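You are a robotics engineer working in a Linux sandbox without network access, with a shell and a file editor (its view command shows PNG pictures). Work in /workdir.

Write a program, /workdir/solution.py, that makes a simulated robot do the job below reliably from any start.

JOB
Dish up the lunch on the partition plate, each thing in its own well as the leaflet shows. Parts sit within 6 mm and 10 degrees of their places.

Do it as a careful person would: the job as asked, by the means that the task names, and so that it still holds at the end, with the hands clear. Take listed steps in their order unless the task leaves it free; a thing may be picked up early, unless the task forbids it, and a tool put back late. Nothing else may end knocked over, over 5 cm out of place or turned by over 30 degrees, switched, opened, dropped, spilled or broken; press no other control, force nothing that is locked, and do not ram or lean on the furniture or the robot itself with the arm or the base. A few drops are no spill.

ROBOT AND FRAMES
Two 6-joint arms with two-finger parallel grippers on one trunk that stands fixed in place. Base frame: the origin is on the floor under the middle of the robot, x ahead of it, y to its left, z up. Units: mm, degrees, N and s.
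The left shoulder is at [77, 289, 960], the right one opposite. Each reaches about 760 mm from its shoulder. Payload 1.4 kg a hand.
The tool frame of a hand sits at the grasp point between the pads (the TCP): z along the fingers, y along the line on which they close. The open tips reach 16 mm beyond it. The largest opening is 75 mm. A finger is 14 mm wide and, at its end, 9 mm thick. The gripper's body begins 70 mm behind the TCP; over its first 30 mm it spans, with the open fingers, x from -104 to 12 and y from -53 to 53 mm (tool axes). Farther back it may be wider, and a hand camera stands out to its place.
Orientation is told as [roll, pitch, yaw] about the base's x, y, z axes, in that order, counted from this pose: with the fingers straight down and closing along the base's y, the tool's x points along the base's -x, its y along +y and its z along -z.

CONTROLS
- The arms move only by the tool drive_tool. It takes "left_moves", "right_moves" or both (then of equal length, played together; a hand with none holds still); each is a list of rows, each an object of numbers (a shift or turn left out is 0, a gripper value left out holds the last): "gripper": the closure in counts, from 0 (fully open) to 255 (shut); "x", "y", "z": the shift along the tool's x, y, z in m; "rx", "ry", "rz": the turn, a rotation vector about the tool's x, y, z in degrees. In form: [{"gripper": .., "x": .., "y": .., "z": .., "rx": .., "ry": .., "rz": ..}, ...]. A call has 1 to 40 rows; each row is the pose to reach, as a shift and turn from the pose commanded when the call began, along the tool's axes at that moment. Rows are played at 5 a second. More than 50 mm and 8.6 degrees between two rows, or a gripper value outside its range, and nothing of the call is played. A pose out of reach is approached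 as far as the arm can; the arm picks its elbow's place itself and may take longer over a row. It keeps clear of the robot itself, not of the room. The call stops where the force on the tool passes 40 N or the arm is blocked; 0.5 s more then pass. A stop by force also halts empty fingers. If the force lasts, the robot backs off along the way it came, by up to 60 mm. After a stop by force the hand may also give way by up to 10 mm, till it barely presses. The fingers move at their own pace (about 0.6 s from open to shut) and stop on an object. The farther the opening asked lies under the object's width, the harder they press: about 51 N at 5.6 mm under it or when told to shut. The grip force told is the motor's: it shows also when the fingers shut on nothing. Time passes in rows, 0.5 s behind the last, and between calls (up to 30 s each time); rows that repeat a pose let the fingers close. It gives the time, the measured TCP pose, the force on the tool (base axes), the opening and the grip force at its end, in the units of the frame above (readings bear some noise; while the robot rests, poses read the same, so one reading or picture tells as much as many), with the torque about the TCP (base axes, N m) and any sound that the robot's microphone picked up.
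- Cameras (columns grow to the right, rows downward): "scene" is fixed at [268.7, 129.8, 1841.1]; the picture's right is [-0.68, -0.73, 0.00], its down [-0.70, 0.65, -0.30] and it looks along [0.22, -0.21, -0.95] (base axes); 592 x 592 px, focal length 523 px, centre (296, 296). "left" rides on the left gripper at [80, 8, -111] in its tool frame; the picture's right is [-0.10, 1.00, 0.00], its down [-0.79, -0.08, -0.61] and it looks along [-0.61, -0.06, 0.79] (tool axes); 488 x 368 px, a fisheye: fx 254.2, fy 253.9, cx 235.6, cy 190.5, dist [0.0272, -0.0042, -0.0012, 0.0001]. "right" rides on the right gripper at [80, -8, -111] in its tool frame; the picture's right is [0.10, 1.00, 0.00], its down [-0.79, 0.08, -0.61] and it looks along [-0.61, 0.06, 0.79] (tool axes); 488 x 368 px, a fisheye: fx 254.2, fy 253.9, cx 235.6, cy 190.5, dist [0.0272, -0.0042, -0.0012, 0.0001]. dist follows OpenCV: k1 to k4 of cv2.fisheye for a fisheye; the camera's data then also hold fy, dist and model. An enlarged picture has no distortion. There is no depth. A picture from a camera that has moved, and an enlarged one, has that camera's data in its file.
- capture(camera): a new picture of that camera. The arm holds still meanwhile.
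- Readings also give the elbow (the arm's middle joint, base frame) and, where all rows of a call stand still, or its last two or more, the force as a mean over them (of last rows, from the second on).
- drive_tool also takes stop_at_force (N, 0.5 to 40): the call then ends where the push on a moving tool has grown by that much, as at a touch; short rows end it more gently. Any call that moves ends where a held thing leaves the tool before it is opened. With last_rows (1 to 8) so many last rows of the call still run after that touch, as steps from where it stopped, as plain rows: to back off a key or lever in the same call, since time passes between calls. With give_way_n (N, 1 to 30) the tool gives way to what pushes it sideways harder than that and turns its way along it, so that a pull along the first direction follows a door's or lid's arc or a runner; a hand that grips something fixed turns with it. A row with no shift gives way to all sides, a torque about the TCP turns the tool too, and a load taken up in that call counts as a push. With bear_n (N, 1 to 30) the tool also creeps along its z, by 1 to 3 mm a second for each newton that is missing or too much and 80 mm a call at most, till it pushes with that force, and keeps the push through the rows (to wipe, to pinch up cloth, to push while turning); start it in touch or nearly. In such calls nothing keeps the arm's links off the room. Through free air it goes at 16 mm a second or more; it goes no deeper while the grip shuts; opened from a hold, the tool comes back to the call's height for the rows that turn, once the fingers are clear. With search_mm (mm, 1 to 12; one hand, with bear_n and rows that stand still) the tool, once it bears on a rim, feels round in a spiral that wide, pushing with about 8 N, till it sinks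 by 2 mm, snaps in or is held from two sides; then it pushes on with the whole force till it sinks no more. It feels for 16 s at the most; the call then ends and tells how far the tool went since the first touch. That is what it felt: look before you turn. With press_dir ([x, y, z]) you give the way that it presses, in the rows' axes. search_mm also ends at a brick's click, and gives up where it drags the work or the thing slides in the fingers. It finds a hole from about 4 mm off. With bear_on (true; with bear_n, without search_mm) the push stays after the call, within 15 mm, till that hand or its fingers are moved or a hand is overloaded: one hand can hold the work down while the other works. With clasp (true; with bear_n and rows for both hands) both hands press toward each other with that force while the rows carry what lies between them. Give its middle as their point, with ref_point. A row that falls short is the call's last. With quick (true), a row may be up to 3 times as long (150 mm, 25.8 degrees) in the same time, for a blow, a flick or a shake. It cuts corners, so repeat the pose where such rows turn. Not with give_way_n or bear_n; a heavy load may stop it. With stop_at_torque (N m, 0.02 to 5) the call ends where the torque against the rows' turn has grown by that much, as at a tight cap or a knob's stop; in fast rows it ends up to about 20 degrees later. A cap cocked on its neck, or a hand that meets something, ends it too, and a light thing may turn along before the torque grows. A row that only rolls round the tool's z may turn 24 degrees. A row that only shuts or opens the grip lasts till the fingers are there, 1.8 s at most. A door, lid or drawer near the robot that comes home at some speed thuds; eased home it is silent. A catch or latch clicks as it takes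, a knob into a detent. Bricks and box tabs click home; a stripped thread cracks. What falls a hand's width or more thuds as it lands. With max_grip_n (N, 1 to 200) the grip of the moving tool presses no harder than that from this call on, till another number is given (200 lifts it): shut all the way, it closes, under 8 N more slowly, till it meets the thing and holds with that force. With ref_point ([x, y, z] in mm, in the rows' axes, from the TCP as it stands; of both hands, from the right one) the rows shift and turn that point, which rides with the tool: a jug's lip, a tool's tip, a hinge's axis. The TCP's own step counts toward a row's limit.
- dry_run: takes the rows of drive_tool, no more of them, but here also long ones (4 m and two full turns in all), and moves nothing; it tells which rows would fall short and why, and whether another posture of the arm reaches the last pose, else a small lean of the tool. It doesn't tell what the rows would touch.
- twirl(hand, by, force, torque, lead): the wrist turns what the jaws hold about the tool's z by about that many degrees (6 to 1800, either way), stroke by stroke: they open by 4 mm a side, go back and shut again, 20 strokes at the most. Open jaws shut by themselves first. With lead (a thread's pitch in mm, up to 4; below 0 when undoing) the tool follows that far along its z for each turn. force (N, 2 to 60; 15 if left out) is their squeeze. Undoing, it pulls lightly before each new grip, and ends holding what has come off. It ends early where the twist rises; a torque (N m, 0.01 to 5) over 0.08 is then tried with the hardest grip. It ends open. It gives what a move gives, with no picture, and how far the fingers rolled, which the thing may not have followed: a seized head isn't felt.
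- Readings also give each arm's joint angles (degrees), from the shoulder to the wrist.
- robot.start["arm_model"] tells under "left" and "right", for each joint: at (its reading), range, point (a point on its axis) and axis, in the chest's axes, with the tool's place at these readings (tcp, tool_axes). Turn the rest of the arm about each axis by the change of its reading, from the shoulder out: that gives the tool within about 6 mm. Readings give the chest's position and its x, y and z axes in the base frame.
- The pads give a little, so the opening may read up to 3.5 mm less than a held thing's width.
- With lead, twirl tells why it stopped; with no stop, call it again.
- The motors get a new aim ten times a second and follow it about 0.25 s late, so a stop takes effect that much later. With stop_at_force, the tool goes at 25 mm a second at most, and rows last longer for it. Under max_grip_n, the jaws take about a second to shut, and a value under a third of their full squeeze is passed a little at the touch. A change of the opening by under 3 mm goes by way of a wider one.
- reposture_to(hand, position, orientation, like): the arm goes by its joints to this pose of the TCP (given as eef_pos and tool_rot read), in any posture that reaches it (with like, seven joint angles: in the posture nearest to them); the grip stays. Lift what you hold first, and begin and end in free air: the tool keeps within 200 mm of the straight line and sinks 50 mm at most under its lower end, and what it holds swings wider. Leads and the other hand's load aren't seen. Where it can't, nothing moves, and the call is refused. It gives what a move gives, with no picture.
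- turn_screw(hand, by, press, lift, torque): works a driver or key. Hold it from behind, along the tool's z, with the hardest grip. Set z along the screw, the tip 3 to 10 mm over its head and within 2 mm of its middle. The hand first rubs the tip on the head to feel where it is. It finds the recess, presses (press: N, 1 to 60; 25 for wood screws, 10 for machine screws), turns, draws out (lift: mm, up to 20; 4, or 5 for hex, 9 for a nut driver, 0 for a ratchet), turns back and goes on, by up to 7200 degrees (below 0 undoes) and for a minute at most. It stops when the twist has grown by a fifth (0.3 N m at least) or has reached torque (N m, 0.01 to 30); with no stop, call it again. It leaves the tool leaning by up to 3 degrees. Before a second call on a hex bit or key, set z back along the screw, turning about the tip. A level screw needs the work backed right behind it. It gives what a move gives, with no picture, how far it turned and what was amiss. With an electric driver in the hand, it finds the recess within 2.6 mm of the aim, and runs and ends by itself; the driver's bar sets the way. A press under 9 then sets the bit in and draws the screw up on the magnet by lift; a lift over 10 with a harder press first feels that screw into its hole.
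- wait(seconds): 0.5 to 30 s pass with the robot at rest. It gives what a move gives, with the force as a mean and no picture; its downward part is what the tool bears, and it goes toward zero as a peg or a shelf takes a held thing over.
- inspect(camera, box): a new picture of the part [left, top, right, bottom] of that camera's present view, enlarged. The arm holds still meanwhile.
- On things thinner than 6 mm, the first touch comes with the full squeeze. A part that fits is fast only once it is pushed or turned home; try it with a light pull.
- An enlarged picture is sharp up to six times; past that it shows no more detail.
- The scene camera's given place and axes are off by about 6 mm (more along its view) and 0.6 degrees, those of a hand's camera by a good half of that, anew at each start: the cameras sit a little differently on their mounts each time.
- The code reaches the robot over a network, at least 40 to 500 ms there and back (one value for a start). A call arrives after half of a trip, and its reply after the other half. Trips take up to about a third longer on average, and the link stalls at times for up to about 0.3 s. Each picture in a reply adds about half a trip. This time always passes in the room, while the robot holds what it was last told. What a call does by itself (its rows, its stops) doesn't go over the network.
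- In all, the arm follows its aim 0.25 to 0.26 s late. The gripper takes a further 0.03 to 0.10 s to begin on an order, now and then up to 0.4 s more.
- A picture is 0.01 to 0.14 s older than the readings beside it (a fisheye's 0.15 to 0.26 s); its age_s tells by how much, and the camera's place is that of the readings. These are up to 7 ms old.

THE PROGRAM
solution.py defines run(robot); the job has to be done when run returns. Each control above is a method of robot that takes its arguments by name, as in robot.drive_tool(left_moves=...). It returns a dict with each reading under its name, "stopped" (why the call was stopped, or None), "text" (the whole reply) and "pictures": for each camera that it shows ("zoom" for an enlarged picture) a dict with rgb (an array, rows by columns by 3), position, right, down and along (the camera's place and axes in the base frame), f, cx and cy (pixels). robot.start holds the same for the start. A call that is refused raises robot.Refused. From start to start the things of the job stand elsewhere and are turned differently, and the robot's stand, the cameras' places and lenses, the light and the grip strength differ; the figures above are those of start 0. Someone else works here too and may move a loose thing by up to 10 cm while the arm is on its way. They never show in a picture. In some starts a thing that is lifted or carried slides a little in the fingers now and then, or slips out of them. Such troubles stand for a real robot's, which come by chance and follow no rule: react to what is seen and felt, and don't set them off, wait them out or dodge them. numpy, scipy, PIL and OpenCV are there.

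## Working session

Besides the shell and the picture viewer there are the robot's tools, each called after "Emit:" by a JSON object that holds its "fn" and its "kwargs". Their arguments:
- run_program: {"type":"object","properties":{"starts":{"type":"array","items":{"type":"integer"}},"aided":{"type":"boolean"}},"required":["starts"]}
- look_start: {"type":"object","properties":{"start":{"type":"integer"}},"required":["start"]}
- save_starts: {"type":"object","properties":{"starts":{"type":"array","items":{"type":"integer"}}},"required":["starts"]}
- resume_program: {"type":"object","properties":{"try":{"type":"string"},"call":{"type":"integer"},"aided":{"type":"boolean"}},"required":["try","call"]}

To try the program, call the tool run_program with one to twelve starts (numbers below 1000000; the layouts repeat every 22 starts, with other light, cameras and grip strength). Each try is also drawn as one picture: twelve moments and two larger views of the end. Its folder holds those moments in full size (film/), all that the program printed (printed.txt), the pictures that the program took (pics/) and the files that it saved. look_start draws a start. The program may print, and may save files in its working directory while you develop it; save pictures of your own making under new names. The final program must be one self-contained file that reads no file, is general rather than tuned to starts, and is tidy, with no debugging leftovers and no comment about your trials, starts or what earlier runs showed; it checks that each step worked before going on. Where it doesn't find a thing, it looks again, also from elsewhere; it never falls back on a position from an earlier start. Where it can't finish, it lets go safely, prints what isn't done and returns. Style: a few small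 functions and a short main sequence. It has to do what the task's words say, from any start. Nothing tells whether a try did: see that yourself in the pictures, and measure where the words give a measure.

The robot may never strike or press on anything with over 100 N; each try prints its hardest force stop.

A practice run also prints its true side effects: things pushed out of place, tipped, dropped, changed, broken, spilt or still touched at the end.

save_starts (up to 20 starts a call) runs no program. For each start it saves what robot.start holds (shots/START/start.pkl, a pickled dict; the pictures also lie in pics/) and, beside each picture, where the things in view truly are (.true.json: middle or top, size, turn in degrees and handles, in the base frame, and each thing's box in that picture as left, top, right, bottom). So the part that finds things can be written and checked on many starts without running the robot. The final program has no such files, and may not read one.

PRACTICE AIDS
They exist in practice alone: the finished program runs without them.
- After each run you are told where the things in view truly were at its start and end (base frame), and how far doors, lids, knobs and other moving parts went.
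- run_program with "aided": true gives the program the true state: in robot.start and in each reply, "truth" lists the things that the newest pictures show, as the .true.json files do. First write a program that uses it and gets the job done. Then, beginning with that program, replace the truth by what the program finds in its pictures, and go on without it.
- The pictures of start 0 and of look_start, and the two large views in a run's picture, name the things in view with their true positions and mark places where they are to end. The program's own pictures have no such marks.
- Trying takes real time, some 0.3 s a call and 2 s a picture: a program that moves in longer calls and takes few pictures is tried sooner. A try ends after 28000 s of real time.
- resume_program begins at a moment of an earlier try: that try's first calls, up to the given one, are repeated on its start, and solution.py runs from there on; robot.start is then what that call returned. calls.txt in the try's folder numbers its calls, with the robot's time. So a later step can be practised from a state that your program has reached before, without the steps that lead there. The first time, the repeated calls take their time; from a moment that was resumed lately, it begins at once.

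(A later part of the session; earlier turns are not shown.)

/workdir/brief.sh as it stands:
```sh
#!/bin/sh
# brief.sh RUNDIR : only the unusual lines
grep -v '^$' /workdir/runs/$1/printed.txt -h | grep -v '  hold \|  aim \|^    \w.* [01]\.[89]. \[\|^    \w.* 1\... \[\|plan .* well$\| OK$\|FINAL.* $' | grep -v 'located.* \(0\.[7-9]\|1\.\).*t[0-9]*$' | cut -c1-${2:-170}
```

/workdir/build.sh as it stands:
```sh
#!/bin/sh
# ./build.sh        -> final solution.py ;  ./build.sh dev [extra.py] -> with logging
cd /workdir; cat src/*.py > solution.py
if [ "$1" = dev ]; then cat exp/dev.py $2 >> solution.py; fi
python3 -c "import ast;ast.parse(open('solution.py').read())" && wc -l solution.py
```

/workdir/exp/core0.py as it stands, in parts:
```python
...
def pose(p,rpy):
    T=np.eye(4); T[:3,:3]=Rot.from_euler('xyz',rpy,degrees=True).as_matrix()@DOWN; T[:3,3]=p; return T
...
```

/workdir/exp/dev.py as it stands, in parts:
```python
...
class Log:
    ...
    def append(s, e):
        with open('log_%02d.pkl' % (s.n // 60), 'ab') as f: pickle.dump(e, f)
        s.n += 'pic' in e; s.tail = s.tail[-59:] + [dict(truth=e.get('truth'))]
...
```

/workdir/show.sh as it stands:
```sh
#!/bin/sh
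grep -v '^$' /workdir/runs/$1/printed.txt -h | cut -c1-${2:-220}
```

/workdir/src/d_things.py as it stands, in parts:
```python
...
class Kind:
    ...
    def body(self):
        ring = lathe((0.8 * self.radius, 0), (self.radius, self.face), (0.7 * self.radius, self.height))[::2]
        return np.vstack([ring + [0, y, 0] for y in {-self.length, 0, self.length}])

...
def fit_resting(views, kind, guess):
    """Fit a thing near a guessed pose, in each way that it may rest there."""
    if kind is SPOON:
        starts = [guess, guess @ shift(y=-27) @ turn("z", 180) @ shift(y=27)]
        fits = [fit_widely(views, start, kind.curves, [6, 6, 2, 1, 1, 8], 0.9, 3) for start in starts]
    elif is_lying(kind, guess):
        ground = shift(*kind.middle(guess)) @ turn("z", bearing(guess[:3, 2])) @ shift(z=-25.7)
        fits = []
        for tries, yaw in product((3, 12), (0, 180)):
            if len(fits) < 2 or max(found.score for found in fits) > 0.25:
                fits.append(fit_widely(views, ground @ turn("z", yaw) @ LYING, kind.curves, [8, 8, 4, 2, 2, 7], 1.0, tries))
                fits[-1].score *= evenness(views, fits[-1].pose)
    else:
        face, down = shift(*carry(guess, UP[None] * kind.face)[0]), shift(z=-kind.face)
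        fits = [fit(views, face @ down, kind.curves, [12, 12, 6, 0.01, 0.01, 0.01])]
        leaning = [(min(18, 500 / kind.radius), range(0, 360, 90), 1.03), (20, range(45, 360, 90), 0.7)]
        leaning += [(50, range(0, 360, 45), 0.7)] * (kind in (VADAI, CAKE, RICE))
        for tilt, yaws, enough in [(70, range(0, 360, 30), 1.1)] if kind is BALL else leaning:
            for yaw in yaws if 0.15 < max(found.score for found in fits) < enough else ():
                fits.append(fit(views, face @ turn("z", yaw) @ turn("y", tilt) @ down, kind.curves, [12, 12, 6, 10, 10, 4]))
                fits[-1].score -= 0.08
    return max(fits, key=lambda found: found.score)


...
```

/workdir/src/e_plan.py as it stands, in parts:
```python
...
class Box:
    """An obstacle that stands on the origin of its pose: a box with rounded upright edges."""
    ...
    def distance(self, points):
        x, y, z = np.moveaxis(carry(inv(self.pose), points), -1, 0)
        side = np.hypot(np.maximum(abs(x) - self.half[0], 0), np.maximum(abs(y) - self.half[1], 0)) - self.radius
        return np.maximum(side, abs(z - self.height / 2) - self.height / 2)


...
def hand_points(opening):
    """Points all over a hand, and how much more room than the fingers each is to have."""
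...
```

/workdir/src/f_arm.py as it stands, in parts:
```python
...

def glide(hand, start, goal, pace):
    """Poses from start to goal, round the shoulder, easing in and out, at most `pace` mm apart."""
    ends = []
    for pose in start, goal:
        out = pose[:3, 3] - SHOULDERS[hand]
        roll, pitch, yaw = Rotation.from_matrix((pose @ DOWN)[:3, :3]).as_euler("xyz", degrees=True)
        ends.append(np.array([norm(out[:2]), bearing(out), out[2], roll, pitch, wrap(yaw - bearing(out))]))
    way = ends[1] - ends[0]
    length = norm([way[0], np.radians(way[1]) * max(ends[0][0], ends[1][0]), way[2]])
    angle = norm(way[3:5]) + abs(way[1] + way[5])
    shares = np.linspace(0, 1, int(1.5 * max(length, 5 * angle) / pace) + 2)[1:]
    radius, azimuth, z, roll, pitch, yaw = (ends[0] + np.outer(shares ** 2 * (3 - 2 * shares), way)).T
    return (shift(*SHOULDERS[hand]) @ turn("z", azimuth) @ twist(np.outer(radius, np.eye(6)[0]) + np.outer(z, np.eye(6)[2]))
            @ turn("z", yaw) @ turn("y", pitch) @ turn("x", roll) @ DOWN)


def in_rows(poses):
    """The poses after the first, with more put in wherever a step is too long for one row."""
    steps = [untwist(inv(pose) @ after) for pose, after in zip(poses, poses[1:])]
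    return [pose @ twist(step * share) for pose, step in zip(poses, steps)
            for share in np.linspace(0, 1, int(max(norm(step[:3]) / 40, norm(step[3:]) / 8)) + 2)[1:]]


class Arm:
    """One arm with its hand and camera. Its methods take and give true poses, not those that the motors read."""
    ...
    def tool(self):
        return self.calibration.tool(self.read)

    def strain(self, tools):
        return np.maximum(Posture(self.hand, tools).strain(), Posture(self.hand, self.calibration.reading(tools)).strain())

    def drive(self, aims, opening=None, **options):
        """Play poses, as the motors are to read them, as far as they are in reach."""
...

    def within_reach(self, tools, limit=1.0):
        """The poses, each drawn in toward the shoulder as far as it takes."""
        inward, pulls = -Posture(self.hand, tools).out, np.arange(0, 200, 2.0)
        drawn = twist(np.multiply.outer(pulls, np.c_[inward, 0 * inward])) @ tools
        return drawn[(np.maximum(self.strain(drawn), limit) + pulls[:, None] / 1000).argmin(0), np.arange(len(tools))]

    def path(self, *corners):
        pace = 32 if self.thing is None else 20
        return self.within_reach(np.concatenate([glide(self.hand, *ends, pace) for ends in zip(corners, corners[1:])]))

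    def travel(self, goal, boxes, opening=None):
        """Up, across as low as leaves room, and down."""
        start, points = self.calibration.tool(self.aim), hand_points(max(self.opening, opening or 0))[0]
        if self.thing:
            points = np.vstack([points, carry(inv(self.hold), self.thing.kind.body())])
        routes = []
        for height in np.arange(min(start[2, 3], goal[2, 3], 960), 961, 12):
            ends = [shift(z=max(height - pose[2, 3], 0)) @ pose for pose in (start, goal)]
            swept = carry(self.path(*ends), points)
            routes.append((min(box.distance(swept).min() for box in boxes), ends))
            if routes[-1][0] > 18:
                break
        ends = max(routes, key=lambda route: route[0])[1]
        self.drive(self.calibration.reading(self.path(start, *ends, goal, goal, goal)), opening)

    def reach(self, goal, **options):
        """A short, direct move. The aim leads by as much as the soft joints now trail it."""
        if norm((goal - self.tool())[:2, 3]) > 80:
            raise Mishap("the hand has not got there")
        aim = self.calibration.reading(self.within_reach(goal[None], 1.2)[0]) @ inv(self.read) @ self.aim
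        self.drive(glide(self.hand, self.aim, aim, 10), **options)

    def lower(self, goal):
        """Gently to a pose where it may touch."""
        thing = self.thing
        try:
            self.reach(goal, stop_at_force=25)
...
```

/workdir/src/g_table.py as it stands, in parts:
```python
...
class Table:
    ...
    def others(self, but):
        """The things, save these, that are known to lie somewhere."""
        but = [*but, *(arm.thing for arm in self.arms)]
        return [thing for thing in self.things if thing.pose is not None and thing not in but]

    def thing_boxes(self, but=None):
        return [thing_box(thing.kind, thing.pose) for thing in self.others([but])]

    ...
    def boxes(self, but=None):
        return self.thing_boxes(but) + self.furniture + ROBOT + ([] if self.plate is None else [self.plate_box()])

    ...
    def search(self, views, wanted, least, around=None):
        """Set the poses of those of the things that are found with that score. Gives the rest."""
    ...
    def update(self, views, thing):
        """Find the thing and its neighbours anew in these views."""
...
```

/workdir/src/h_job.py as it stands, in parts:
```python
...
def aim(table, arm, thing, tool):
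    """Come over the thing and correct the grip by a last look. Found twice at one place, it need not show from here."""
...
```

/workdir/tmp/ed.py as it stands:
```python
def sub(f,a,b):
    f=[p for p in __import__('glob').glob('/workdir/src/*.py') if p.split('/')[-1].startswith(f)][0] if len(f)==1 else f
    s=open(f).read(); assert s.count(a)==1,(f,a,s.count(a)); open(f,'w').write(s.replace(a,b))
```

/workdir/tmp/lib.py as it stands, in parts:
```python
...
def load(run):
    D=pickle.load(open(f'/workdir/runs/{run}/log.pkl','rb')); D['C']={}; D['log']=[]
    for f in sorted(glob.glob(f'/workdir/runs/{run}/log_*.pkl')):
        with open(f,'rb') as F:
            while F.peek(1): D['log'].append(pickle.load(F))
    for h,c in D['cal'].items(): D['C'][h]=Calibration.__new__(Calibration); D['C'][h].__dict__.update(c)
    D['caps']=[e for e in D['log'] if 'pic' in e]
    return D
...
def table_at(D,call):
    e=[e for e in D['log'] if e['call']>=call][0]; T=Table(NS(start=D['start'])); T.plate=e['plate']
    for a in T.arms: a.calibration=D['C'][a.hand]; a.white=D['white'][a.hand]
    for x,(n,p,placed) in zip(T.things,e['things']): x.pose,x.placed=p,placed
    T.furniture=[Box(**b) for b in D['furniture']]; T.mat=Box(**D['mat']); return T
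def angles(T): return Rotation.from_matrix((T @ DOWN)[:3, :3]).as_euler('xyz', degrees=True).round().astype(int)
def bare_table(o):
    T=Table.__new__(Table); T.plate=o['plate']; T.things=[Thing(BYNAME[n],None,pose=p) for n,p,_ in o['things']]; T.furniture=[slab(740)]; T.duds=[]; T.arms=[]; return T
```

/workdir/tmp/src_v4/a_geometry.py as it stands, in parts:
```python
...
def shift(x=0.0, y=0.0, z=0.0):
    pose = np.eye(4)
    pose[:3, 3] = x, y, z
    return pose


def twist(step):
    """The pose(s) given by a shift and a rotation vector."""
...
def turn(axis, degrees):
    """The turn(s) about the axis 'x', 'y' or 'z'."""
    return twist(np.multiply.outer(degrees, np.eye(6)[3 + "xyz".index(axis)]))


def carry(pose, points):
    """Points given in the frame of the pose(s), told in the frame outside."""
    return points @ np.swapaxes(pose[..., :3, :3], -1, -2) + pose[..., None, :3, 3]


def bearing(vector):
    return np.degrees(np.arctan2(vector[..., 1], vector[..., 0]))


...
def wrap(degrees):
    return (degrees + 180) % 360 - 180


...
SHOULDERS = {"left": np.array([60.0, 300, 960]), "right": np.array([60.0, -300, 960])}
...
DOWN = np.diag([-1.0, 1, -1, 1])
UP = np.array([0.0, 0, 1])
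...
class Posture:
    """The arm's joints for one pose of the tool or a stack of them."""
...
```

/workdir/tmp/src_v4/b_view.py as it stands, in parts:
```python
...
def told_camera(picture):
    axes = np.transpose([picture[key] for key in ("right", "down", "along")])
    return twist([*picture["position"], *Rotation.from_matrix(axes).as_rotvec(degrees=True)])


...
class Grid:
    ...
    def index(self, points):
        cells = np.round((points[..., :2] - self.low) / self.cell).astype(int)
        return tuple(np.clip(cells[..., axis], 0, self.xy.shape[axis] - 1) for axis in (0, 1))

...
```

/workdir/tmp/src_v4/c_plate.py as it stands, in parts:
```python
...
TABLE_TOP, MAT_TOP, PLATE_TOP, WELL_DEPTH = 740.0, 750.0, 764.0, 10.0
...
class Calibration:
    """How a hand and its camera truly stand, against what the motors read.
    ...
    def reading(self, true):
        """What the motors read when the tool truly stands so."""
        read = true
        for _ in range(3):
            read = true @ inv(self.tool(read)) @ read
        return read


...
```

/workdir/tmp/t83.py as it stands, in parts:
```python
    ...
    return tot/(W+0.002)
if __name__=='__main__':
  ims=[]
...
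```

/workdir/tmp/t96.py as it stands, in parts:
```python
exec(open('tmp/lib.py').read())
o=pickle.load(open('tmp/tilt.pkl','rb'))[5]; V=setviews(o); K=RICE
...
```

View /workdir/tmp/o.png

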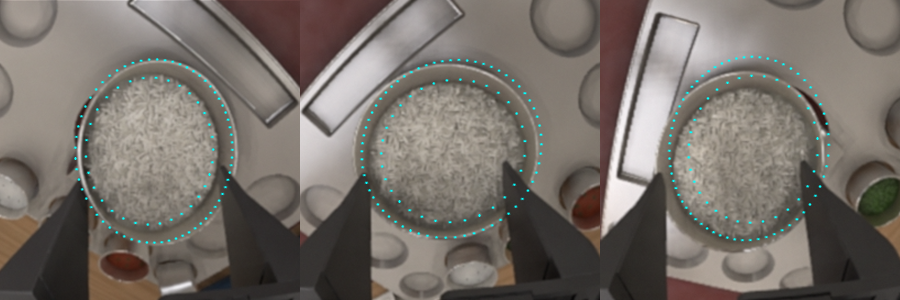

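```bash
cd /workdir; export OMP_NUM_THREADS=1; sed -i 's/(kind in (VADAI, CAKE, RICE))/(kind in (VADAI, CAKE))/' src/d_things.py; cat > tmp/t97.py <<'EOF'
exec(open('tmp/lib.py').read())
import os
if not os.path.exists('tmp/carries.pkl'):
    O=[]
    for run in sorted(glob.glob('runs/019_*'))+sorted(glob.glob('runs/017_start1[234]')):
        D=load(run[5:]); L=D['log']; last=None
        for i,e in enumerate(L):
            if 'pic' in e and e['stage']=='/put' and e['holds'] and not any('pic' in f and f['stage']=='/put' for f in L[max(i-5,0):i] if L.index(f)>last_pick) if 0 else False: pass
        i=0
        while i<len(L):
            e=L[i]
            if 'pic' in e and e['stage']=='/pick' and e['holds']:
                j=i+1
                while j<len(L) and L[j]['stage']=='/put' and 'pic' not in L[j]: j+=1
                if j>i+1 and j<len(L) and L[j]['stage']=='/put' and L[j]['holds']:
                    h,(n,hold)=list(L[j]['holds'].items())[0]; c=D['C'][h]; tool=lambda f: c.tool(told_camera(f['pic'])@inv(c.told_mount))
                    O.append(dict(run=run[5:],hand=h,name=n,hold=hold,start=tool(e),goal=tool(L[j]),things=L[j]['things'],plate=e['plate'],opening=e['opening'],cal=c.__dict__,furniture=D['furniture']))
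                i=j
            else: i+=1
    pickle.dump(O,open('tmp/carries.pkl','wb'))
def setup(o):
    T=bare_table(o); T.furniture=[Box(**b) for b in o['furniture']]
    a=Arm.__new__(Arm); a.hand=o['hand']; a.calibration=Calibration.__new__(Calibration); a.calibration.__dict__.update(o['cal']); a.hold=o['hold']; a.opening=o['opening']; a.balked=[]
    m=(o['goal']@inv(o['hold']))[:3,3]; a.thing=min((t for t in T.things if t.kind.name==o['name']),key=lambda t:norm(t.pose[:3,3]-m)); T.arms=[a]
    a.aim=a.calibration.reading(o['start']); return T,a
if __name__=='__main__':
  R={}
  for o in pickle.load(open('tmp/carries.pkl','rb')):
    T,a=setup(o); got=[]; a.drive=lambda aims,op=None: got.append(a.calibration.tool(np.array(aims))); t0=time.time(); a.travel(o['goal']@shift()+shift(z=float(sys.argv[1]))-np.eye(4),T.boxes()); dt=time.time()-t0
    P=got[0]@inv(a.hold); B=carry(P,a.thing.kind.body()); low=B[...,2].min(1); B[...,2]=765
    over_=np.any([b.distance(B).min(1)<0 for b in T.thing_boxes()],0)
    R.setdefault(o['name'],[]).append((len(P),over_.mean(),low.mean(),low.max(),(over_*(low-765)).mean(),dt))
  for n in R: print('%-18s'%n,len(R[n]),np.mean(R[n],0))
  print(np.mean(sum(R.values(),[]),0))
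EOF
python3 tmp/t97.py 0
```

```text
dal cup            8 [ 34.12   0.12 810.55 816.79   6.33   0.5 ]
rasam cup          9 [ 49.     0.2  810.23 814.21  10.04   0.65]
greens cup         9 [ 48.     0.35 814.13 818.87  19.88   0.65]
curd cup           9 [ 64.44   0.31 819.25 821.66  17.49   0.99]
tumbler            14 [ 55.64   0.15 811.53 825.16   7.62   0.9 ]
rice bowl          10 [ 39.6    0.29 810.25 819.92  15.44   0.49]
spice powder cup   9 [ 64.78   0.19 843.9  852.87  15.74   1.36]
cashew cup         9 [ 51.44   0.3  804.16 810.24  11.71   0.6 ]
vadai              22 [ 47.14   0.49 825.01 833.1   31.14   0.75]
jaggery cake       19 [ 59.42   0.49 835.23 841.06  35.78   1.08]
spoon              10 [ 47.6    0.34 838.63 846.44  29.17   1.05]
sesame ball        18 [ 42.5    0.22 814.78 821.84  13.49   0.64]
[ 50.37   0.31 820.86 828.17  19.76   0.81]
```

```bash
cd /workdir; export OMP_NUM_THREADS=1; cat > tmp/t98.py <<'EOF'
import sys; __name__='x'; exec(open('tmp/t97.py').read())
BENDS=eval(sys.argv[2]); POW=float(sys.argv[3])
def route(self,start,goal,height,bend):
    ends=[shift(z=max(height - pose[2, 3], 0)) @ pose for pose in (start, goal)]
    P=glide(self.hand,*ends,20); way=(goal-start)[:3,3]; s=np.linspace(0,1,len(P)+1)[1:]; s=s*s*(3-2*s)
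    P[:,:3,3]+=np.outer((4*s*(1-s))**POW,np.cross(UP,way)*bend)
    return ends,self.within_reach(P)
R={}
for o in pickle.load(open('tmp/carries.pkl','rb'))[::2]:
    T,a=setup(o); t0=time.time(); boxes=T.boxes(); start,goal=o['start'],shift(z=float(sys.argv[1]))@o['goal']
    body=carry(inv(a.hold), a.thing.kind.body()); points=np.vstack([hand_points(a.opening)[0],body]); best=[]
    for bend in BENDS:
        for height in np.arange(min(start[2, 3], goal[2, 3], 960), 961, 12):
            ends,P=route(a,start,goal,height,bend); sw=carry(P,points)
            if min(box.distance(sw).min() for box in boxes)>18:
                P=np.concatenate([glide(a.hand,start,ends[0],20),P,glide(a.hand,ends[1],goal,20)]); B=carry(P,body); low=B[...,2].min(1); B[...,2]=765
                over_=np.any([b.distance(B).min(1)<0 for b in T.thing_boxes()],0)
                best.append((((0.25+over_)*(low-755)).mean()+10*abs(bend),len(P),over_.mean(),low.mean(),low.max(),(over_*(low-765)).mean(),abs(bend),a.strain(P).max())); break
    if best: R.setdefault(o['name'],[]).append((*min(best)[1:],time.time()-t0))
for n in R: print('%-18s'%n,len(R[n]),np.mean(R[n],0))
print(np.mean(sum(R.values(),[]),0))
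EOF
python3 tmp/t98.py 0 "(0,)" 1 | tail -1 & python3 tmp/t98.py -20 "(0,-.12,.12,-.25,.25,-.4,.4)" 0.7; wait
```

```text
[ 51.25   0.32 821.48 828.81  20.49   0.     0.3    0.77]
dal cup            4 [ 38.     0.02 786.72 790.01   0.82   0.19   0.04   3.43]
greens cup         4 [ 42.75   0.   798.5  800.5    0.     0.33   0.25   4.26]
tumbler            7 [ 65.29   0.   793.14 802.3    0.     0.18   0.33   6.9 ]
spice powder cup   6 [ 61.33   0.15 821.83 825.64   8.69   0.19   0.38   8.09]
vadai              12 [ 44.83   0.28 814.74 818.29  13.8    0.23   0.25   5.17]
spoon              5 [ 48.     0.19 808.58 810.2    8.96   0.32   0.25   7.04]
sesame ball        9 [ 42.67   0.12 803.33 805.79   5.76   0.14   0.11   5.04]
rasam cup          5 [ 53.4    0.   801.77 804.67   0.     0.17   0.18   4.86]
curd cup           5 [ 63.2    0.14 813.65 815.68   6.32   0.23   0.45   6.17]
jaggery cake       9 [ 54.44   0.17 814.24 816.96   8.99   0.3    0.09   7.32]
rice bowl          4 [ 34.5    0.   778.79 781.72   0.     0.33   0.     2.7 ]
cashew cup         3 [ 44.     0.21 797.92 801.47   7.11   0.16   0.04   4.38]
[ 50.04   0.12 805.31 808.77   6.18   0.23   0.21   5.69]
```

```bash
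cd /workdir; export OMP_NUM_THREADS=1; python3 - <<'EOF'
import sys; sys.path.insert(0,'tmp')
from ed import sub
s=open('src/f_arm.py').read()
a=s.index('def glide('); b=s.index('def in_rows(')
s=s[:a]+'''def glide(hand, start, goal, pace, bend=0.0):
    """Poses from start to goal, round the shoulder, easing in and out, at most `pace` mm apart.

    The way bows out to the side by `bend` times its length.
    """
    ends = []
    for pose in start, goal:
        out = pose[:3, 3] - SHOULDERS[hand]
        roll, pitch, yaw = Rotation.from_matrix((pose @ DOWN)[:3, :3]).as_euler("xyz", degrees=True)
        ends.append(np.array([norm(out[:2]), bearing(out), out[2], roll, pitch, wrap(yaw - bearing(out))]))
    way, arc = ends[1] - ends[0], np.radians(max(ends[0][0], ends[1][0]))
    aside = bend * np.array([-way[1] * arc, way[0] / arc, 0, 0, 0, 0])
    length = norm(way[:3] * [1, arc, 1]) * (1 + abs(bend))
    angle = norm(way[3:5]) + abs(way[1] + way[5])
    times = np.linspace(0, 1, int(1.5 * max(length, 5 * angle) / pace) + 2)[1:, None]
    shares = times ** 2 * (3 - 2 * times)
    radius, azimuth, z, roll, pitch, yaw = (ends[0] + shares * way + (4 * shares * (1 - shares)) ** 0.7 * aside).T
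    return (shift(*SHOULDERS[hand]) @ turn("z", azimuth) @ twist(np.c_[radius, 0 * z, z, np.zeros((len(z), 3))])
            @ turn("z", yaw) @ turn("y", pitch) @ turn("x", roll) @ DOWN)


def fall_risk(load, boxes):
    """How badly a thing may land, for the points on it along a way: the more, the higher and the more over others."""
    shadow = load * [1, 1, 0] + [0, 0, PLATE_TOP + 1]
    over = np.any([box.distance(shadow).min(1) < 0 for box in boxes], axis=0)
    return np.mean((0.25 + over) * (load[..., 2].min(1) - MAT_TOP))


'''+s[b:]
a=s.index('    def within_reach('); b=s.index('    def reach(')
s=s[:a]+'''    def within_reach(self, tools, limit=1.0):
        """The poses, each drawn in toward the shoulder as far as it takes."""
        inward, pulls = -Posture(self.hand, tools).out, np.arange(0, 200 if self.strain(tools).max() > limit else 1, 2.0)
        drawn = twist(np.multiply.outer(pulls, np.c_[inward, 0 * inward])) @ tools
        return drawn[(np.maximum(self.strain(drawn), limit) + pulls[:, None] / 1000).argmin(0), np.arange(len(tools))]

    def path(self, start, goal, bend=0.0):
        return self.within_reach(glide(self.hand, start, goal, 20 if self.thing else 32, bend))

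    def crossing(self, start, goal, boxes, points, bend):
        """The lowest way, bent so, that leaves room for these points on the hand. Gives its cost, ends and poses."""
        ways = []
        for height in np.arange(min(start[2, 3], goal[2, 3], 960), 961, 12):
            ends = [shift(z=max(height - pose[2, 3], 0)) @ pose for pose in (start, goal)]
            poses = self.path(*ends, bend)
            swept = carry(poses, points)
            ways.append((max(18 - min(box.distance(swept).min() for box in boxes), 0), ends, poses))
            if not ways[-1][0]:
                break
        crowding, ends, poses = min(ways, key=lambda way: way[0])
        cramp = max(270 - poses[:, 0, 3].min(), 0) + 200 * max(self.strain(poses).max() - 1, 0)
        return 20 * crowding + cramp + 10 * abs(bend), ends, poses

    def travel(self, goal, boxes, opening=None):
        """Up, across and down. A load goes round other things rather than over them."""
        start, points = self.calibration.tool(self.aim), hand_points(max(self.opening, opening or 0))[0]
        if self.thing:
            load = carry(inv(self.hold), self.thing.kind.body())
            ways = [self.crossing(start, goal, boxes, np.vstack([points, load]), bend) for bend in BENDS]
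            _, ends, poses = min(ways, key=lambda way: way[0] + fall_risk(carry(way[2], load), boxes))
        else:
            _, ends, poses = self.crossing(start, goal, boxes, points, 0)
        down = self.path(ends[1], goal)
        self.drive(self.calibration.reading(np.concatenate([self.path(start, ends[0]), poses, down, down[[-1, -1]]])), opening)

'''+s[b:]
s=s.replace('''moving

def glide''','''moving

BENDS = 0, -0.12, 0.12, -0.25, 0.25, -0.4, 0.4


def glide''')
open('src/f_arm.py','w').write(s)
EOF
python3 tmp/t97.py 0
```

```text
dal cup            8 [ 37.25   0.04 798.58 806.17   1.71   1.84]
rasam cup          9 [ 49.11   0.01 802.81 810.87   0.5    2.02]
greens cup         9 [ 51.44   0.02 810.08 813.53   1.22   2.09]
curd cup           9 [ 66.89   0.15 810.29 813.18   7.34   5.09]
tumbler            14 [ 57.21   0.01 799.59 810.5    0.5    4.34]
rice bowl          10 [ 44.1    0.   786.69 797.8    0.     1.86]
spice powder cup   9 [ 62.     0.1  826.99 832.57   5.77   5.15]
cashew cup         9 [ 51.78   0.23 800.1  805.75   8.34   3.86]
vadai              22 [ 52.05   0.31 809.74 819.79  16.19   3.4 ]
jaggery cake       19 [ 64.95   0.3  811.04 819.19  15.67   5.34]
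spoon              10 [ 51.1    0.16 808.72 814.64   7.64   4.41]
sesame ball        18 [ 45.61   0.12 803.56 813.62   6.44   3.2 ]
[ 53.3    0.15 806.01 814.04   7.36   3.67]
```

```bash
cd /workdir; export OMP_NUM_THREADS=1; python3 - <<'EOF'
import sys; sys.path.insert(0,'tmp')
from ed import sub
sub('f','''        ways = []
        for height''','''        ways, droop = [], max(self.aim[2, 3] - self.read[2, 3], 0)
        for height''')
sub('f','''            swept = carry(poses, points)
''','''            swept = carry(poses, points) - droop * UP
''')
EOF
sed -i "s/a.aim=a.calibration.reading(o\['start'\])/a.aim=a.read=a.calibration.reading(o['start'])/" tmp/t97.py; python3 tmp/t97.py 0 | tail -1; ./build.sh dev;  timeout 500 python3 tmp/t76.py 60 2>&1 | tail -5 | cut -c1-200; python3 tmp/t40.py 019_start1 019_start10 020_start18 020_start7 | cut -c1-250; rm -rf runs/01[0-4]_*/pics runs/00*/pics
```

```text
[ 53.3    0.15 806.01 814.04   7.36   3.34]
1667 solution.py
served
Still running in the background as job /tmp/bash_jobs.1000/396e04c64020 (pid 5296).
```

```bash
cat /tmp/bash_jobs.1000/396e04c64020/stdout | tail -6; cat /tmp/bash_jobs.1000/396e04c64020/stderr | tail
```

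```text
served
019_start1  72s
019_start10 spice 0.64 [ 0 -1  1] t16/18 | jagge 0.93 [-1  0  0] t9/0 78s
020_start18  68s
020_start7 curd  0.70 [ 1  2 -3] t0/0 | sesam 0.73 [-1 -2 -3] t0/0 | sesam 0.60 [-2 -2 -1] t0/0 74s
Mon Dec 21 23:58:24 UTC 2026
```

Emit:
{"fn": "run_program", "kwargs": {"starts": [22,25,27,38,40,31], "aided": true}}

```text
start 22: the program ran to its end; ended at 1542 s after 617 calls; force stops 0; side effects: none; picture: runs/021_start22/film.png
truly, at the start (base frame, mm): partition plate middle [543.0, -30.0, 757.0], turned -90.0 degrees; dal cup middle [540.0, 367.0, 769.0], turned 5.0 degrees; rasam cup middle [419.0, 220.0, 769.0], turned 176.0 degrees; greens cup middle [551.0, 239.0, 769.0], turned -99.0 degrees; curd cup middle [434.0, 361.0, 769.0], turned -113.0 degrees; small tumbler middle [784.0, 233.0, 766.0], turned -43.0 degrees; rice bowl middle [719.0, 346.0, 771.0], turned -173.0 degrees; spice powder cup middle [639.0, -279.0, 763.0], turned -90.0 degrees; cashew cup middle [641.0, -443.0, 763.0], turned 130.0 degrees; vadai middle [392.0, -297.0, 759.0], turned 2.0 degrees; jaggery cake middle [417.0, -409.0, 758.0], turned -114.0 degrees; sesame ball middle [425.0, -483.0, 756.0], turned -62.0 degrees; vadai middle [528.0, -444.0, 759.0], turned 88.0 degrees; jaggery cake middle [544.0, -275.0, 758.0], turned -90.0 degrees; sesame ball middle [481.0, -334.0, 766.0], turned -97.0 degrees; blue-handled spoon middle [586.0, -354.0, 757.0], turned 173.0 degrees
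truly, at the end (base frame, mm): partition plate middle [543.0, -30.0, 757.0], turned -90.0 degrees; dal cup middle [642.0, 114.0, 773.0], turned -53.0 degrees; rasam cup middle [643.0, 43.0, 773.0], turned 77.0 degrees; greens cup middle [642.0, -29.0, 773.0], turned -139.0 degrees; curd cup middle [644.0, -101.0, 773.0], turned 37.0 degrees; small tumbler middle [642.0, -173.0, 791.0], turned 13.0 degrees; rice bowl middle [530.0, -31.0, 775.0], turned 96.0 degrees; spice powder cup middle [569.0, -165.0, 767.0], turned -99.0 degrees; cashew cup middle [494.0, -165.0, 767.0], turned 120.0 degrees; vadai middle [567.0, 104.0, 763.0], turned 102.0 degrees; jaggery cake middle [494.0, 108.0, 778.0], turned 28.0 degrees; sesame ball middle [431.0, -165.0, 770.0], turned -20.0 degrees; vadai middle [564.0, 105.0, 782.0], turned 58.0 degrees; jaggery cake middle [491.0, 108.0, 762.0], turned -128.0 degrees; sesame ball middle [430.0, 103.0, 770.0], turned -97.0 degrees; blue-handled spoon middle [430.0, -32.0, 761.0], turned -90.0 degrees

start 25: the program ran to its end; ended at 1705 s after 621 calls; force stops 0; side effects: none; picture: runs/021_start25/film.png
truly, at the start (base frame, mm): partition plate middle [443.0, 76.0, 757.0], turned -90.0 degrees; dal cup middle [433.0, 457.0, 769.0], turned 39.0 degrees; rasam cup middle [279.0, 356.0, 766.0], turned 113.0 degrees; greens cup middle [663.0, 282.0, 759.0], turned -77.0 degrees; curd cup middle [442.0, 343.0, 769.0], turned 53.0 degrees; small tumbler middle [705.0, 242.0, 766.0], turned -79.0 degrees; rice bowl middle [564.0, 430.0, 771.0], turned -90.0 degrees; spice powder cup middle [335.0, -265.0, 763.0], turned -177.0 degrees; cashew cup middle [565.0, -369.0, 759.0], turned 47.0 degrees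; vadai middle [274.0, -194.0, 756.0], turned 172.0 degrees; jaggery cake middle [531.0, -284.0, 758.0], turned 81.0 degrees; sesame ball middle [550.0, -150.0, 766.0], turned 118.0 degrees; vadai middle [442.0, -332.0, 759.0], turned -22.0 degrees; jaggery cake middle [443.0, -169.0, 758.0], turned -90.0 degrees; sesame ball middle [376.0, -169.0, 766.0], turned 114.0 degrees; blue-handled spoon middle [608.0, -235.0, 757.0], turned -90.0 degrees
truly, at the end (base frame, mm): partition plate middle [434.0, 65.0, 757.0], turned -90.0 degrees; dal cup middle [533.0, 209.0, 773.0], turned 125.0 degrees; rasam cup middle [533.0, 139.0, 773.0], turned -157.0 degrees; greens cup middle [532.0, 67.0, 773.0], turned 123.0 degrees; curd cup middle [532.0, -7.0, 773.0], turned -56.0 degrees; small tumbler middle [534.0, -79.0, 791.0], turned 177.0 degrees; rice bowl middle [422.0, 65.0, 775.0], turned -75.0 degrees; spice powder cup middle [458.0, -70.0, 767.0], turned 13.0 degrees; cashew cup middle [383.0, -69.0, 767.0], turned 99.0 degrees; vadai middle [460.0, 202.0, 782.0], turned 7.0 degrees; jaggery cake middle [381.0, 203.0, 778.0], turned 121.0 degrees; sesame ball middle [322.0, -72.0, 770.0], turned -151.0 degrees; vadai middle [460.0, 203.0, 763.0], turned -41.0 degrees; jaggery cake middle [382.0, 203.0, 762.0], turned -20.0 degrees; sesame ball middle [323.0, 201.0, 770.0], turned 62.0 degrees; blue-handled spoon middle [321.0, 67.0, 761.0], turned -91.0 degrees

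start 27: the program ran to its end; ended at 1605 s after 643 calls; force stops 0; side effects: none; picture: runs/021_start27/film.png
truly, at the start (base frame, mm): partition plate middle [390.0, 120.0, 757.0], turned -90.0 degrees; dal cup middle [358.0, 525.0, 769.0], turned 23.0 degrees; rasam cup middle [222.0, 356.0, 765.0], turned 154.0 degrees; greens cup middle [394.0, 418.0, 769.0], turned -64.0 degrees; curd cup middle [268.0, 442.0, 769.0], turned 67.0 degrees; small tumbler middle [643.0, 303.0, 765.0], turned -69.0 degrees; rice bowl middle [529.0, 458.0, 771.0], turned 11.0 degrees; spice powder cup middle [488.0, -159.0, 763.0], turned 161.0 degrees; cashew cup middle [478.0, -269.0, 763.0], turned 153.0 degrees; vadai middle [236.0, -190.0, 759.0], turned 176.0 degrees; jaggery cake middle [222.0, -266.0, 754.0], turned -108.0 degrees; sesame ball middle [216.0, -99.0, 756.0], turned 25.0 degrees; vadai middle [326.0, -245.0, 759.0], turned 27.0 degrees; jaggery cake middle [396.0, -169.0, 758.0], turned -94.0 degrees; sesame ball middle [309.0, -120.0, 766.0], turned 6.0 degrees; blue-handled spoon middle [555.0, -190.0, 757.0], turned -90.0 degrees
truly, at the end (base frame, mm): partition plate middle [390.0, 120.0, 757.0], turned -90.0 degrees; dal cup middle [488.0, 264.0, 773.0], turned -7.0 degrees; rasam cup middle [489.0, 192.0, 773.0], turned 65.0 degrees; greens cup middle [489.0, 120.0, 773.0], turned 176.0 degrees; curd cup middle [488.0, 48.0, 773.0], turned -104.0 degrees; small tumbler middle [490.0, -24.0, 791.0], turned -60.0 degrees; rice bowl middle [377.0, 120.0, 775.0], turned 67.0 degrees; spice powder cup middle [414.0, -16.0, 767.0], turned -18.0 degrees; cashew cup middle [337.0, -15.0, 767.0], turned -75.0 degrees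; vadai middle [414.0, 256.0, 782.0], turned 146.0 degrees; jaggery cake middle [341.0, 255.0, 778.0], turned -80.0 degrees; sesame ball middle [280.0, -15.0, 770.0], turned 36.0 degrees; vadai middle [414.0, 256.0, 763.0], turned 57.0 degrees; jaggery cake middle [340.0, 252.0, 762.0], turned -74.0 degrees; sesame ball middle [279.0, 255.0, 770.0], turned -35.0 degrees; blue-handled spoon middle [279.0, 119.0, 761.0], turned -90.0 degrees

start 38: the program ran to its end; ended at 1251 s after 501 calls; force stops 0; side effects: none; picture: runs/021_start38/film.png
truly, at the start (base frame, mm): partition plate middle [440.0, -30.0, 757.0], turned -90.0 degrees; dal cup middle [448.0, 345.0, 769.0], turned -79.0 degrees; rasam cup middle [273.0, 243.0, 766.0], turned -115.0 degrees; greens cup middle [395.0, 269.0, 769.0], turned -5.0 degrees; curd cup middle [375.0, 378.0, 769.0], turned -90.0 degrees; small tumbler middle [668.0, 61.0, 777.0], turned -178.0 degrees; rice bowl middle [667.0, 230.0, 767.0], turned -66.0 degrees; spice powder cup middle [479.0, -270.0, 763.0], turned -80.0 degrees; cashew cup middle [520.0, -419.0, 763.0], turned 159.0 degrees; vadai middle [297.0, -320.0, 759.0], turned -168.0 degrees; jaggery cake middle [333.0, -452.0, 758.0], turned 76.0 degrees; sesame ball middle [269.0, -207.0, 756.0], turned -176.0 degrees; vadai middle [413.0, -404.0, 759.0], turned -85.0 degrees; jaggery cake middle [398.0, -262.0, 758.0], turned 113.0 degrees; sesame ball middle [421.0, -482.0, 756.0], turned -19.0 degrees; blue-handled spoon middle [605.0, -340.0, 757.0], turned -90.0 degrees
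truly, at the end (base frame, mm): partition plate middle [440.0, -30.0, 757.0], turned -90.0 degrees; dal cup middle [539.0, 115.0, 773.0], turned -109.0 degrees; rasam cup middle [538.0, 43.0, 773.0], turned -27.0 degrees; greens cup middle [539.0, -31.0, 773.0], turned -135.0 degrees; curd cup middle [540.0, -103.0, 773.0], turned 120.0 degrees; small tumbler middle [540.0, -175.0, 791.0], turned -178.0 degrees; rice bowl middle [428.0, -31.0, 775.0], turned -90.0 degrees; spice powder cup middle [466.0, -166.0, 767.0], turned 90.0 degrees; cashew cup middle [389.0, -165.0, 767.0], turned 39.0 degrees; vadai middle [465.0, 105.0, 782.0], turned 142.0 degrees; jaggery cake middle [389.0, 106.0, 762.0], turned 155.0 degrees; sesame ball middle [328.0, -165.0, 770.0], turned 165.0 degrees; vadai middle [466.0, 104.0, 763.0], turned 55.0 degrees; jaggery cake middle [391.0, 107.0, 778.0], turned 53.0 degrees; sesame ball middle [327.0, 106.0, 770.0], turned -119.0 degrees; blue-handled spoon middle [330.0, -29.0, 761.0], turned -91.0 degrees

start 40: the program ran to its end; ended at 1542 s after 636 calls; force stops 0; side effects: none; picture: runs/021_start40/film.png
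truly, at the start (base frame, mm): partition plate middle [440.0, 120.0, 757.0], turned -90.0 degrees; dal cup middle [543.0, 363.0, 769.0], turned 51.0 degrees; rasam cup middle [384.0, 345.0, 769.0], turned -179.0 degrees; greens cup middle [660.0, 323.0, 759.0], turned 45.0 degrees; curd cup middle [422.0, 436.0, 769.0], turned 18.0 degrees; small tumbler middle [684.0, 212.0, 766.0], turned -92.0 degrees; rice bowl middle [560.0, 475.0, 771.0], turned -90.0 degrees; spice powder cup middle [516.0, -122.0, 763.0], turned 111.0 degrees; cashew cup middle [503.0, -229.0, 763.0], turned 92.0 degrees; vadai middle [332.0, -212.0, 759.0], turned -164.0 degrees; jaggery cake middle [301.0, -299.0, 758.0], turned -52.0 degrees; sesame ball middle [408.0, -236.0, 766.0], turned 144.0 degrees; vadai middle [539.0, -318.0, 757.0], turned 14.0 degrees; jaggery cake middle [440.0, -125.0, 758.0], turned -90.0 degrees; sesame ball middle [259.0, -102.0, 756.0], turned -29.0 degrees; blue-handled spoon middle [605.0, -190.0, 757.0], turned -90.0 degrees
truly, at the end (base frame, mm): partition plate middle [443.0, 114.0, 757.0], turned -90.0 degrees; dal cup middle [541.0, 257.0, 773.0], turned -109.0 degrees; rasam cup middle [542.0, 185.0, 773.0], turned 1.0 degrees; greens cup middle [544.0, 114.0, 773.0], turned -35.0 degrees; curd cup middle [542.0, 41.0, 773.0], turned -53.0 degrees; small tumbler middle [543.0, -30.0, 791.0], turned -166.0 degrees; rice bowl middle [432.0, 115.0, 775.0], turned -56.0 degrees; spice powder cup middle [470.0, -22.0, 767.0], turned 51.0 degrees; cashew cup middle [392.0, -20.0, 767.0], turned -78.0 degrees; vadai middle [468.0, 250.0, 763.0], turned -124.0 degrees; jaggery cake middle [392.0, 249.0, 778.0], turned -82.0 degrees; sesame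 ball middle [330.0, -21.0, 770.0], turned 144.0 degrees; vadai middle [466.0, 250.0, 782.0], turned 115.0 degrees; jaggery cake middle [393.0, 251.0, 762.0], turned -29.0 degrees; sesame ball middle [331.0, 251.0, 770.0], turned 63.0 degrees; blue-handled spoon middle [332.0, 113.0, 761.0], turned -89.0 degrees

start 31: the program ran to its end; ended at 1466 s after 559 calls; force stops 0; side effects: none; picture: runs/021_start31/film.png
truly, at the start (base frame, mm): partition plate middle [402.0, -88.0, 757.0], turned 178.0 degrees; dal cup middle [523.0, 120.0, 769.0], turned 112.0 degrees; rasam cup middle [280.0, 154.0, 769.0], turned -127.0 degrees; greens cup middle [513.0, 217.0, 769.0], turned 174.0 degrees; curd cup middle [251.0, 334.0, 769.0], turned 146.0 degrees; small tumbler middle [649.0, 89.0, 777.0], turned -171.0 degrees; rice bowl middle [505.0, 326.0, 771.0], turned -89.0 degrees; spice powder cup middle [487.0, -280.0, 763.0], turned -89.0 degrees; cashew cup middle [407.0, -379.0, 763.0], turned -117.0 degrees; vadai middle [292.0, -277.0, 759.0], turned -89.0 degrees; jaggery cake middle [247.0, -425.0, 758.0], turned 58.0 degrees; sesame ball middle [222.0, -344.0, 756.0], turned 44.0 degrees; vadai middle [407.0, -474.0, 756.0], turned 19.0 degrees; jaggery cake middle [392.0, -276.0, 758.0], turned -89.0 degrees; sesame ball middle [331.0, -424.0, 766.0], turned -93.0 degrees; blue-handled spoon middle [558.0, -339.0, 757.0], turned -89.0 degrees
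truly, at the end (base frame, mm): partition plate middle [403.0, -88.0, 757.0], turned 178.0 degrees; dal cup middle [542.0, -195.0, 773.0], turned 39.0 degrees; rasam cup middle [471.0, -191.0, 773.0], turned 124.0 degrees; greens cup middle [400.0, -188.0, 773.0], turned 61.0 degrees; curd cup middle [326.0, -184.0, 773.0], turned -40.0 degrees; small tumbler middle [255.0, -183.0, 791.0], turned 43.0 degrees; rice bowl middle [405.0, -75.0, 775.0], turned -159.0 degrees; spice powder cup middle [267.0, -107.0, 767.0], turned 59.0 degrees; cashew cup middle [271.0, -30.0, 767.0], turned -114.0 degrees; vadai middle [536.0, -116.0, 763.0], turned -122.0 degrees; jaggery cake middle [540.0, -42.0, 778.0], turned -156.0 degrees; sesame ball middle [273.0, 31.0, 770.0], turned 111.0 degrees; vadai middle [536.0, -118.0, 782.0], turned 159.0 degrees; jaggery cake middle [542.0, -40.0, 762.0], turned -132.0 degrees; sesame ball middle [542.0, 21.0, 770.0], turned 87.0 degrees; blue-handled spoon middle [408.0, 22.0, 761.0], turned 178.0 degrees
```

```bash
cd /workdir; for s in 22 25 27 38 40 31; do echo "== $s"; ./brief.sh 021_start$s 150 | grep -v 'sweep$\|\] plate \[\|plan .* rest\|located.*NOT$' | head -30; ./show.sh 021_start$s | grep FINAL | python3 -c "
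import sys,re
import numpy as np
d=[np.linalg.norm([float(v) for v in re.search(r'\[(.*?)\]',l).group(1).split()]) for l in sys.stdin]; print(np.round(d,1))"; done; cat tmp/t77.py
```

```text
== 22
dal cup: it is not where it was
[143 368s]   HOLD? 0.53 55.1 [11.6 -0.3 11. ] 0.94 [605.  300.2 791. ] t0 err [ 2.8 -0.8  0. ] t0
[145 375s]   HOLD? 0.37 55.1 [11.6 -0.3 11. ] 0.94 [639.2 115.9 822.3] t0 err [-1.6 -1.4 -1.7] t0
[147 377s]   HOLD? 0.35 55.1 [11.6 -0.3 11. ] 0.94 [640.  113.1 789.2] t0 err [ 0.6 -1.9 -0.5] t0
[171 425s]   HOLD? 0.00 55.0 [13.3  0.  10.8] 1.01 [418.9 218.1 792.8] t0 err [ 2.7 -0.3  2. ] t1
[175 437s]   HOLD? 0.00 55.0 [13.3  0.  10.8] 1.01 [639.8  46.3 822.2] t0 err [-1.1 -0.5 -1.5] t1
[178 440s]   HOLD? 0.00 55.0 [13.3  0.  10.8] 1.01 [642.   44.1 788.4] t1 err [-0.8 -0.3 -0. ] t0
[202 488s]   HOLD? 0.00 55.8 [13.1  0.1 10.9] 1.08 [548.1 240.3 789.5] t1 err [ 3.6 -0.1 -0. ] t1
[205 500s]   HOLD? 0.00 55.8 [13.1  0.1 10.9] 1.08 [641.5 -25.7 822.1] t1 err [-0.3 -1.7 -1.4] t1
[208 502s]   HOLD? 0.00 55.8 [13.1  0.1 10.9] 1.08 [642.4 -28.7 788.5] t0 err [-1.1 -2.3 -0.5] t0
[257 612s]   HOLD? 0.00 55.7 [14.   0.6 10.8] 0.75 [438.2  64.7 802.9] t1 err [ 0.7  2.1 -0.5] t1
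[259 622s]   HOLD? 0.00 55.7 [14.   0.6 10.8] 0.75 [ 640.8 -101.8  822.9] t1 err [ 1.5 -0.6 -2.7] t1
[261 624s]   HOLD? 0.00 55.7 [14.   0.6 10.8] 0.75 [645.  -99.5 787.1] t0 err [ 0.2 -0.9 -1. ] t0
[317 770s]   HOLD? 0.54 1.3 [23.6 46.4 33.4] 1.10 [527.4 -23.  818.8] t2 err [-2.   0.1  2.8] t2
[589 1427s] inspected ['dal cup', 'rasam cup', 'greens cup', 'tumbler', 'vadai', 'jaggery cake']
[617 1542s] end, real 2166s cpu 254s rss 228
[0.4 1.2 1.1 2.  1.3 1.1 0.6 1.5 1.8 3.4 4.6 2.1 2.3 2.2 0. ]
== 25
    sesame ball 0.77 [ 549.2 -151.5  761.5] t0 err [ 0.2 -0.8 -4.5] t0
dal cup: it is not where it was
[547 1504s]   HOLD? 0.53 10.9 [-11.1   1.1  25.9] 1.18 [330.3  76.2 785.5] t0 err [ 0.1 -2.   3.2] t1
[620 1692s] inspected []
[621 1705s] end, real 2354s cpu 251s rss 228
[0.4 2.  2.4 1.3 1.1 0.5 1.4 1.1 3.1 3.4 1.6 2.3 2.3 1.4 2. ]
== 27
[75 209s] located jaggery cake 0.65 [ 222.6 -266.7  757.4] t0 err [ 2.  -0.7  3.4] t17
    jaggery cake 0.65 [ 222.6 -266.7  757.4] t0 err [ 2.  -0.7  3.4] t17
    sesame ball 0.76 [ 217.2 -100.3  754.3] t0 err [ 2.3 -1.2 -1.7] t0
jaggery cake: it is not where it was
sesame ball: it is not where it was
[608 1530s] located sesame ball 0.65 [ 213.4 -100.9  756.7] t0 err [-3.1 -2.2  0.4] t0
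[637 1585s] inspected ['sesame ball']
[643 1605s] end, real 2296s cpu 291s rss 228
[1.3 0.4 0.4 1.3 1.1 0.5 1.7 2.5 1.8 3.  1.3 1.8 1.5 1.  2. ]
== 38
[168 400s]   HOLD? 0.00 54.8 [13.5 -0.1 11.1] 0.89 [374.9 376.4 793.2] t0 err [ 3.5 -0.4  2.3] t0
[171 418s]   HOLD? 0.00 54.8 [13.5 -0.1 11.1] 0.89 [ 535.2 -102.2  820.5] t1 err [0.  1.5 1.1] t0
[173 420s]   HOLD? 0.00 54.8 [13.5 -0.1 11.1] 0.89 [ 538.3 -100.8  786.8] t1 err [ 1.   2.  -0.2] t0
[496 1230s] inspected ['tumbler']
[501 1251s] end, real 1759s cpu 199s rss 226
[1.1 1.7 1.1 1.2 1.5 1.1 1.2 0.5 1.3 1.1 1.1 2.5 2.3 1.4 0. ]
== 40
[431 1049s]   not seen vadai 0.00 [453.9 229.  778.8] t10 err [-13.8 -21.3  15.9] t0
[621 1493s] inspected ['tumbler', 'vadai', 'sesame ball']
[636 1542s] end, real 2198s cpu 248s rss 229
[1.7 1.1 1.7 1.1 1.1 1.8 1.9 1.1 1.2 2.1 2.6 1.2 1.5 2.  1. ]
== 31
    jaggery cake 0.78 [ 390.4 -276.   759. ] t0 err [-0.7 -0.3  1. ] t0
    jaggery cake 0.68 [ 246.2 -426.   760.5] t0 err [ 0.5 -1.6  2.5] t0
    sesame ball 0.64 [ 221.4 -345.1  757.9] t0 err [ 0.5 -1.8  1.9] t0
[136 397s]   not seen greens cup 0.00 [510.4 216.3 768.3] t0 err [52.  -2.9 -0.9] t0
curd cup: stopped in row 40 (left hand): the held thing left the tool; the commanded pose is now the measured one
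tumbler: stopped in row 40 (left hand): the held thing left the tool; the commanded pose is now the measured one
[519 1362s] located sesame ball 0.68 [ 221.  -345.6  757.8] t0 err [-0.1 -1.6  3.1] t0
[550 1430s] inspected ['tumbler', 'spoon']
[559 1466s] end, real 2019s cpu 240s rss 227
[3.1 1.4 0.9 1.8 1.3 1.6 1.7 3.1 2.4 3.2 1.2 1.4 2.3 1.8 2.6]
# true moves of things by call
exec(open('tmp/lib.py').read())
D=load(sys.argv[1]); keys=sys.argv[2].split(','); last={}
for e in D['caps']:
    for t in e['truth']:
        k=NAMES.get(t['name'][:5],'plate' if t['name']=='partition plate' else '')
        if k in keys and not any(norm(np.array(t['centre'])-c)<4 for c in last.get(k,[])[-(2 if k in('vadai','cake','ball') else 1):]):
            last.setdefault(k,[]).append(np.array(t['centre'])); print(e['call'],e['stage'],k,t['centre'],'yaw',t['yaw'],'tilt',t['tilt'])
```

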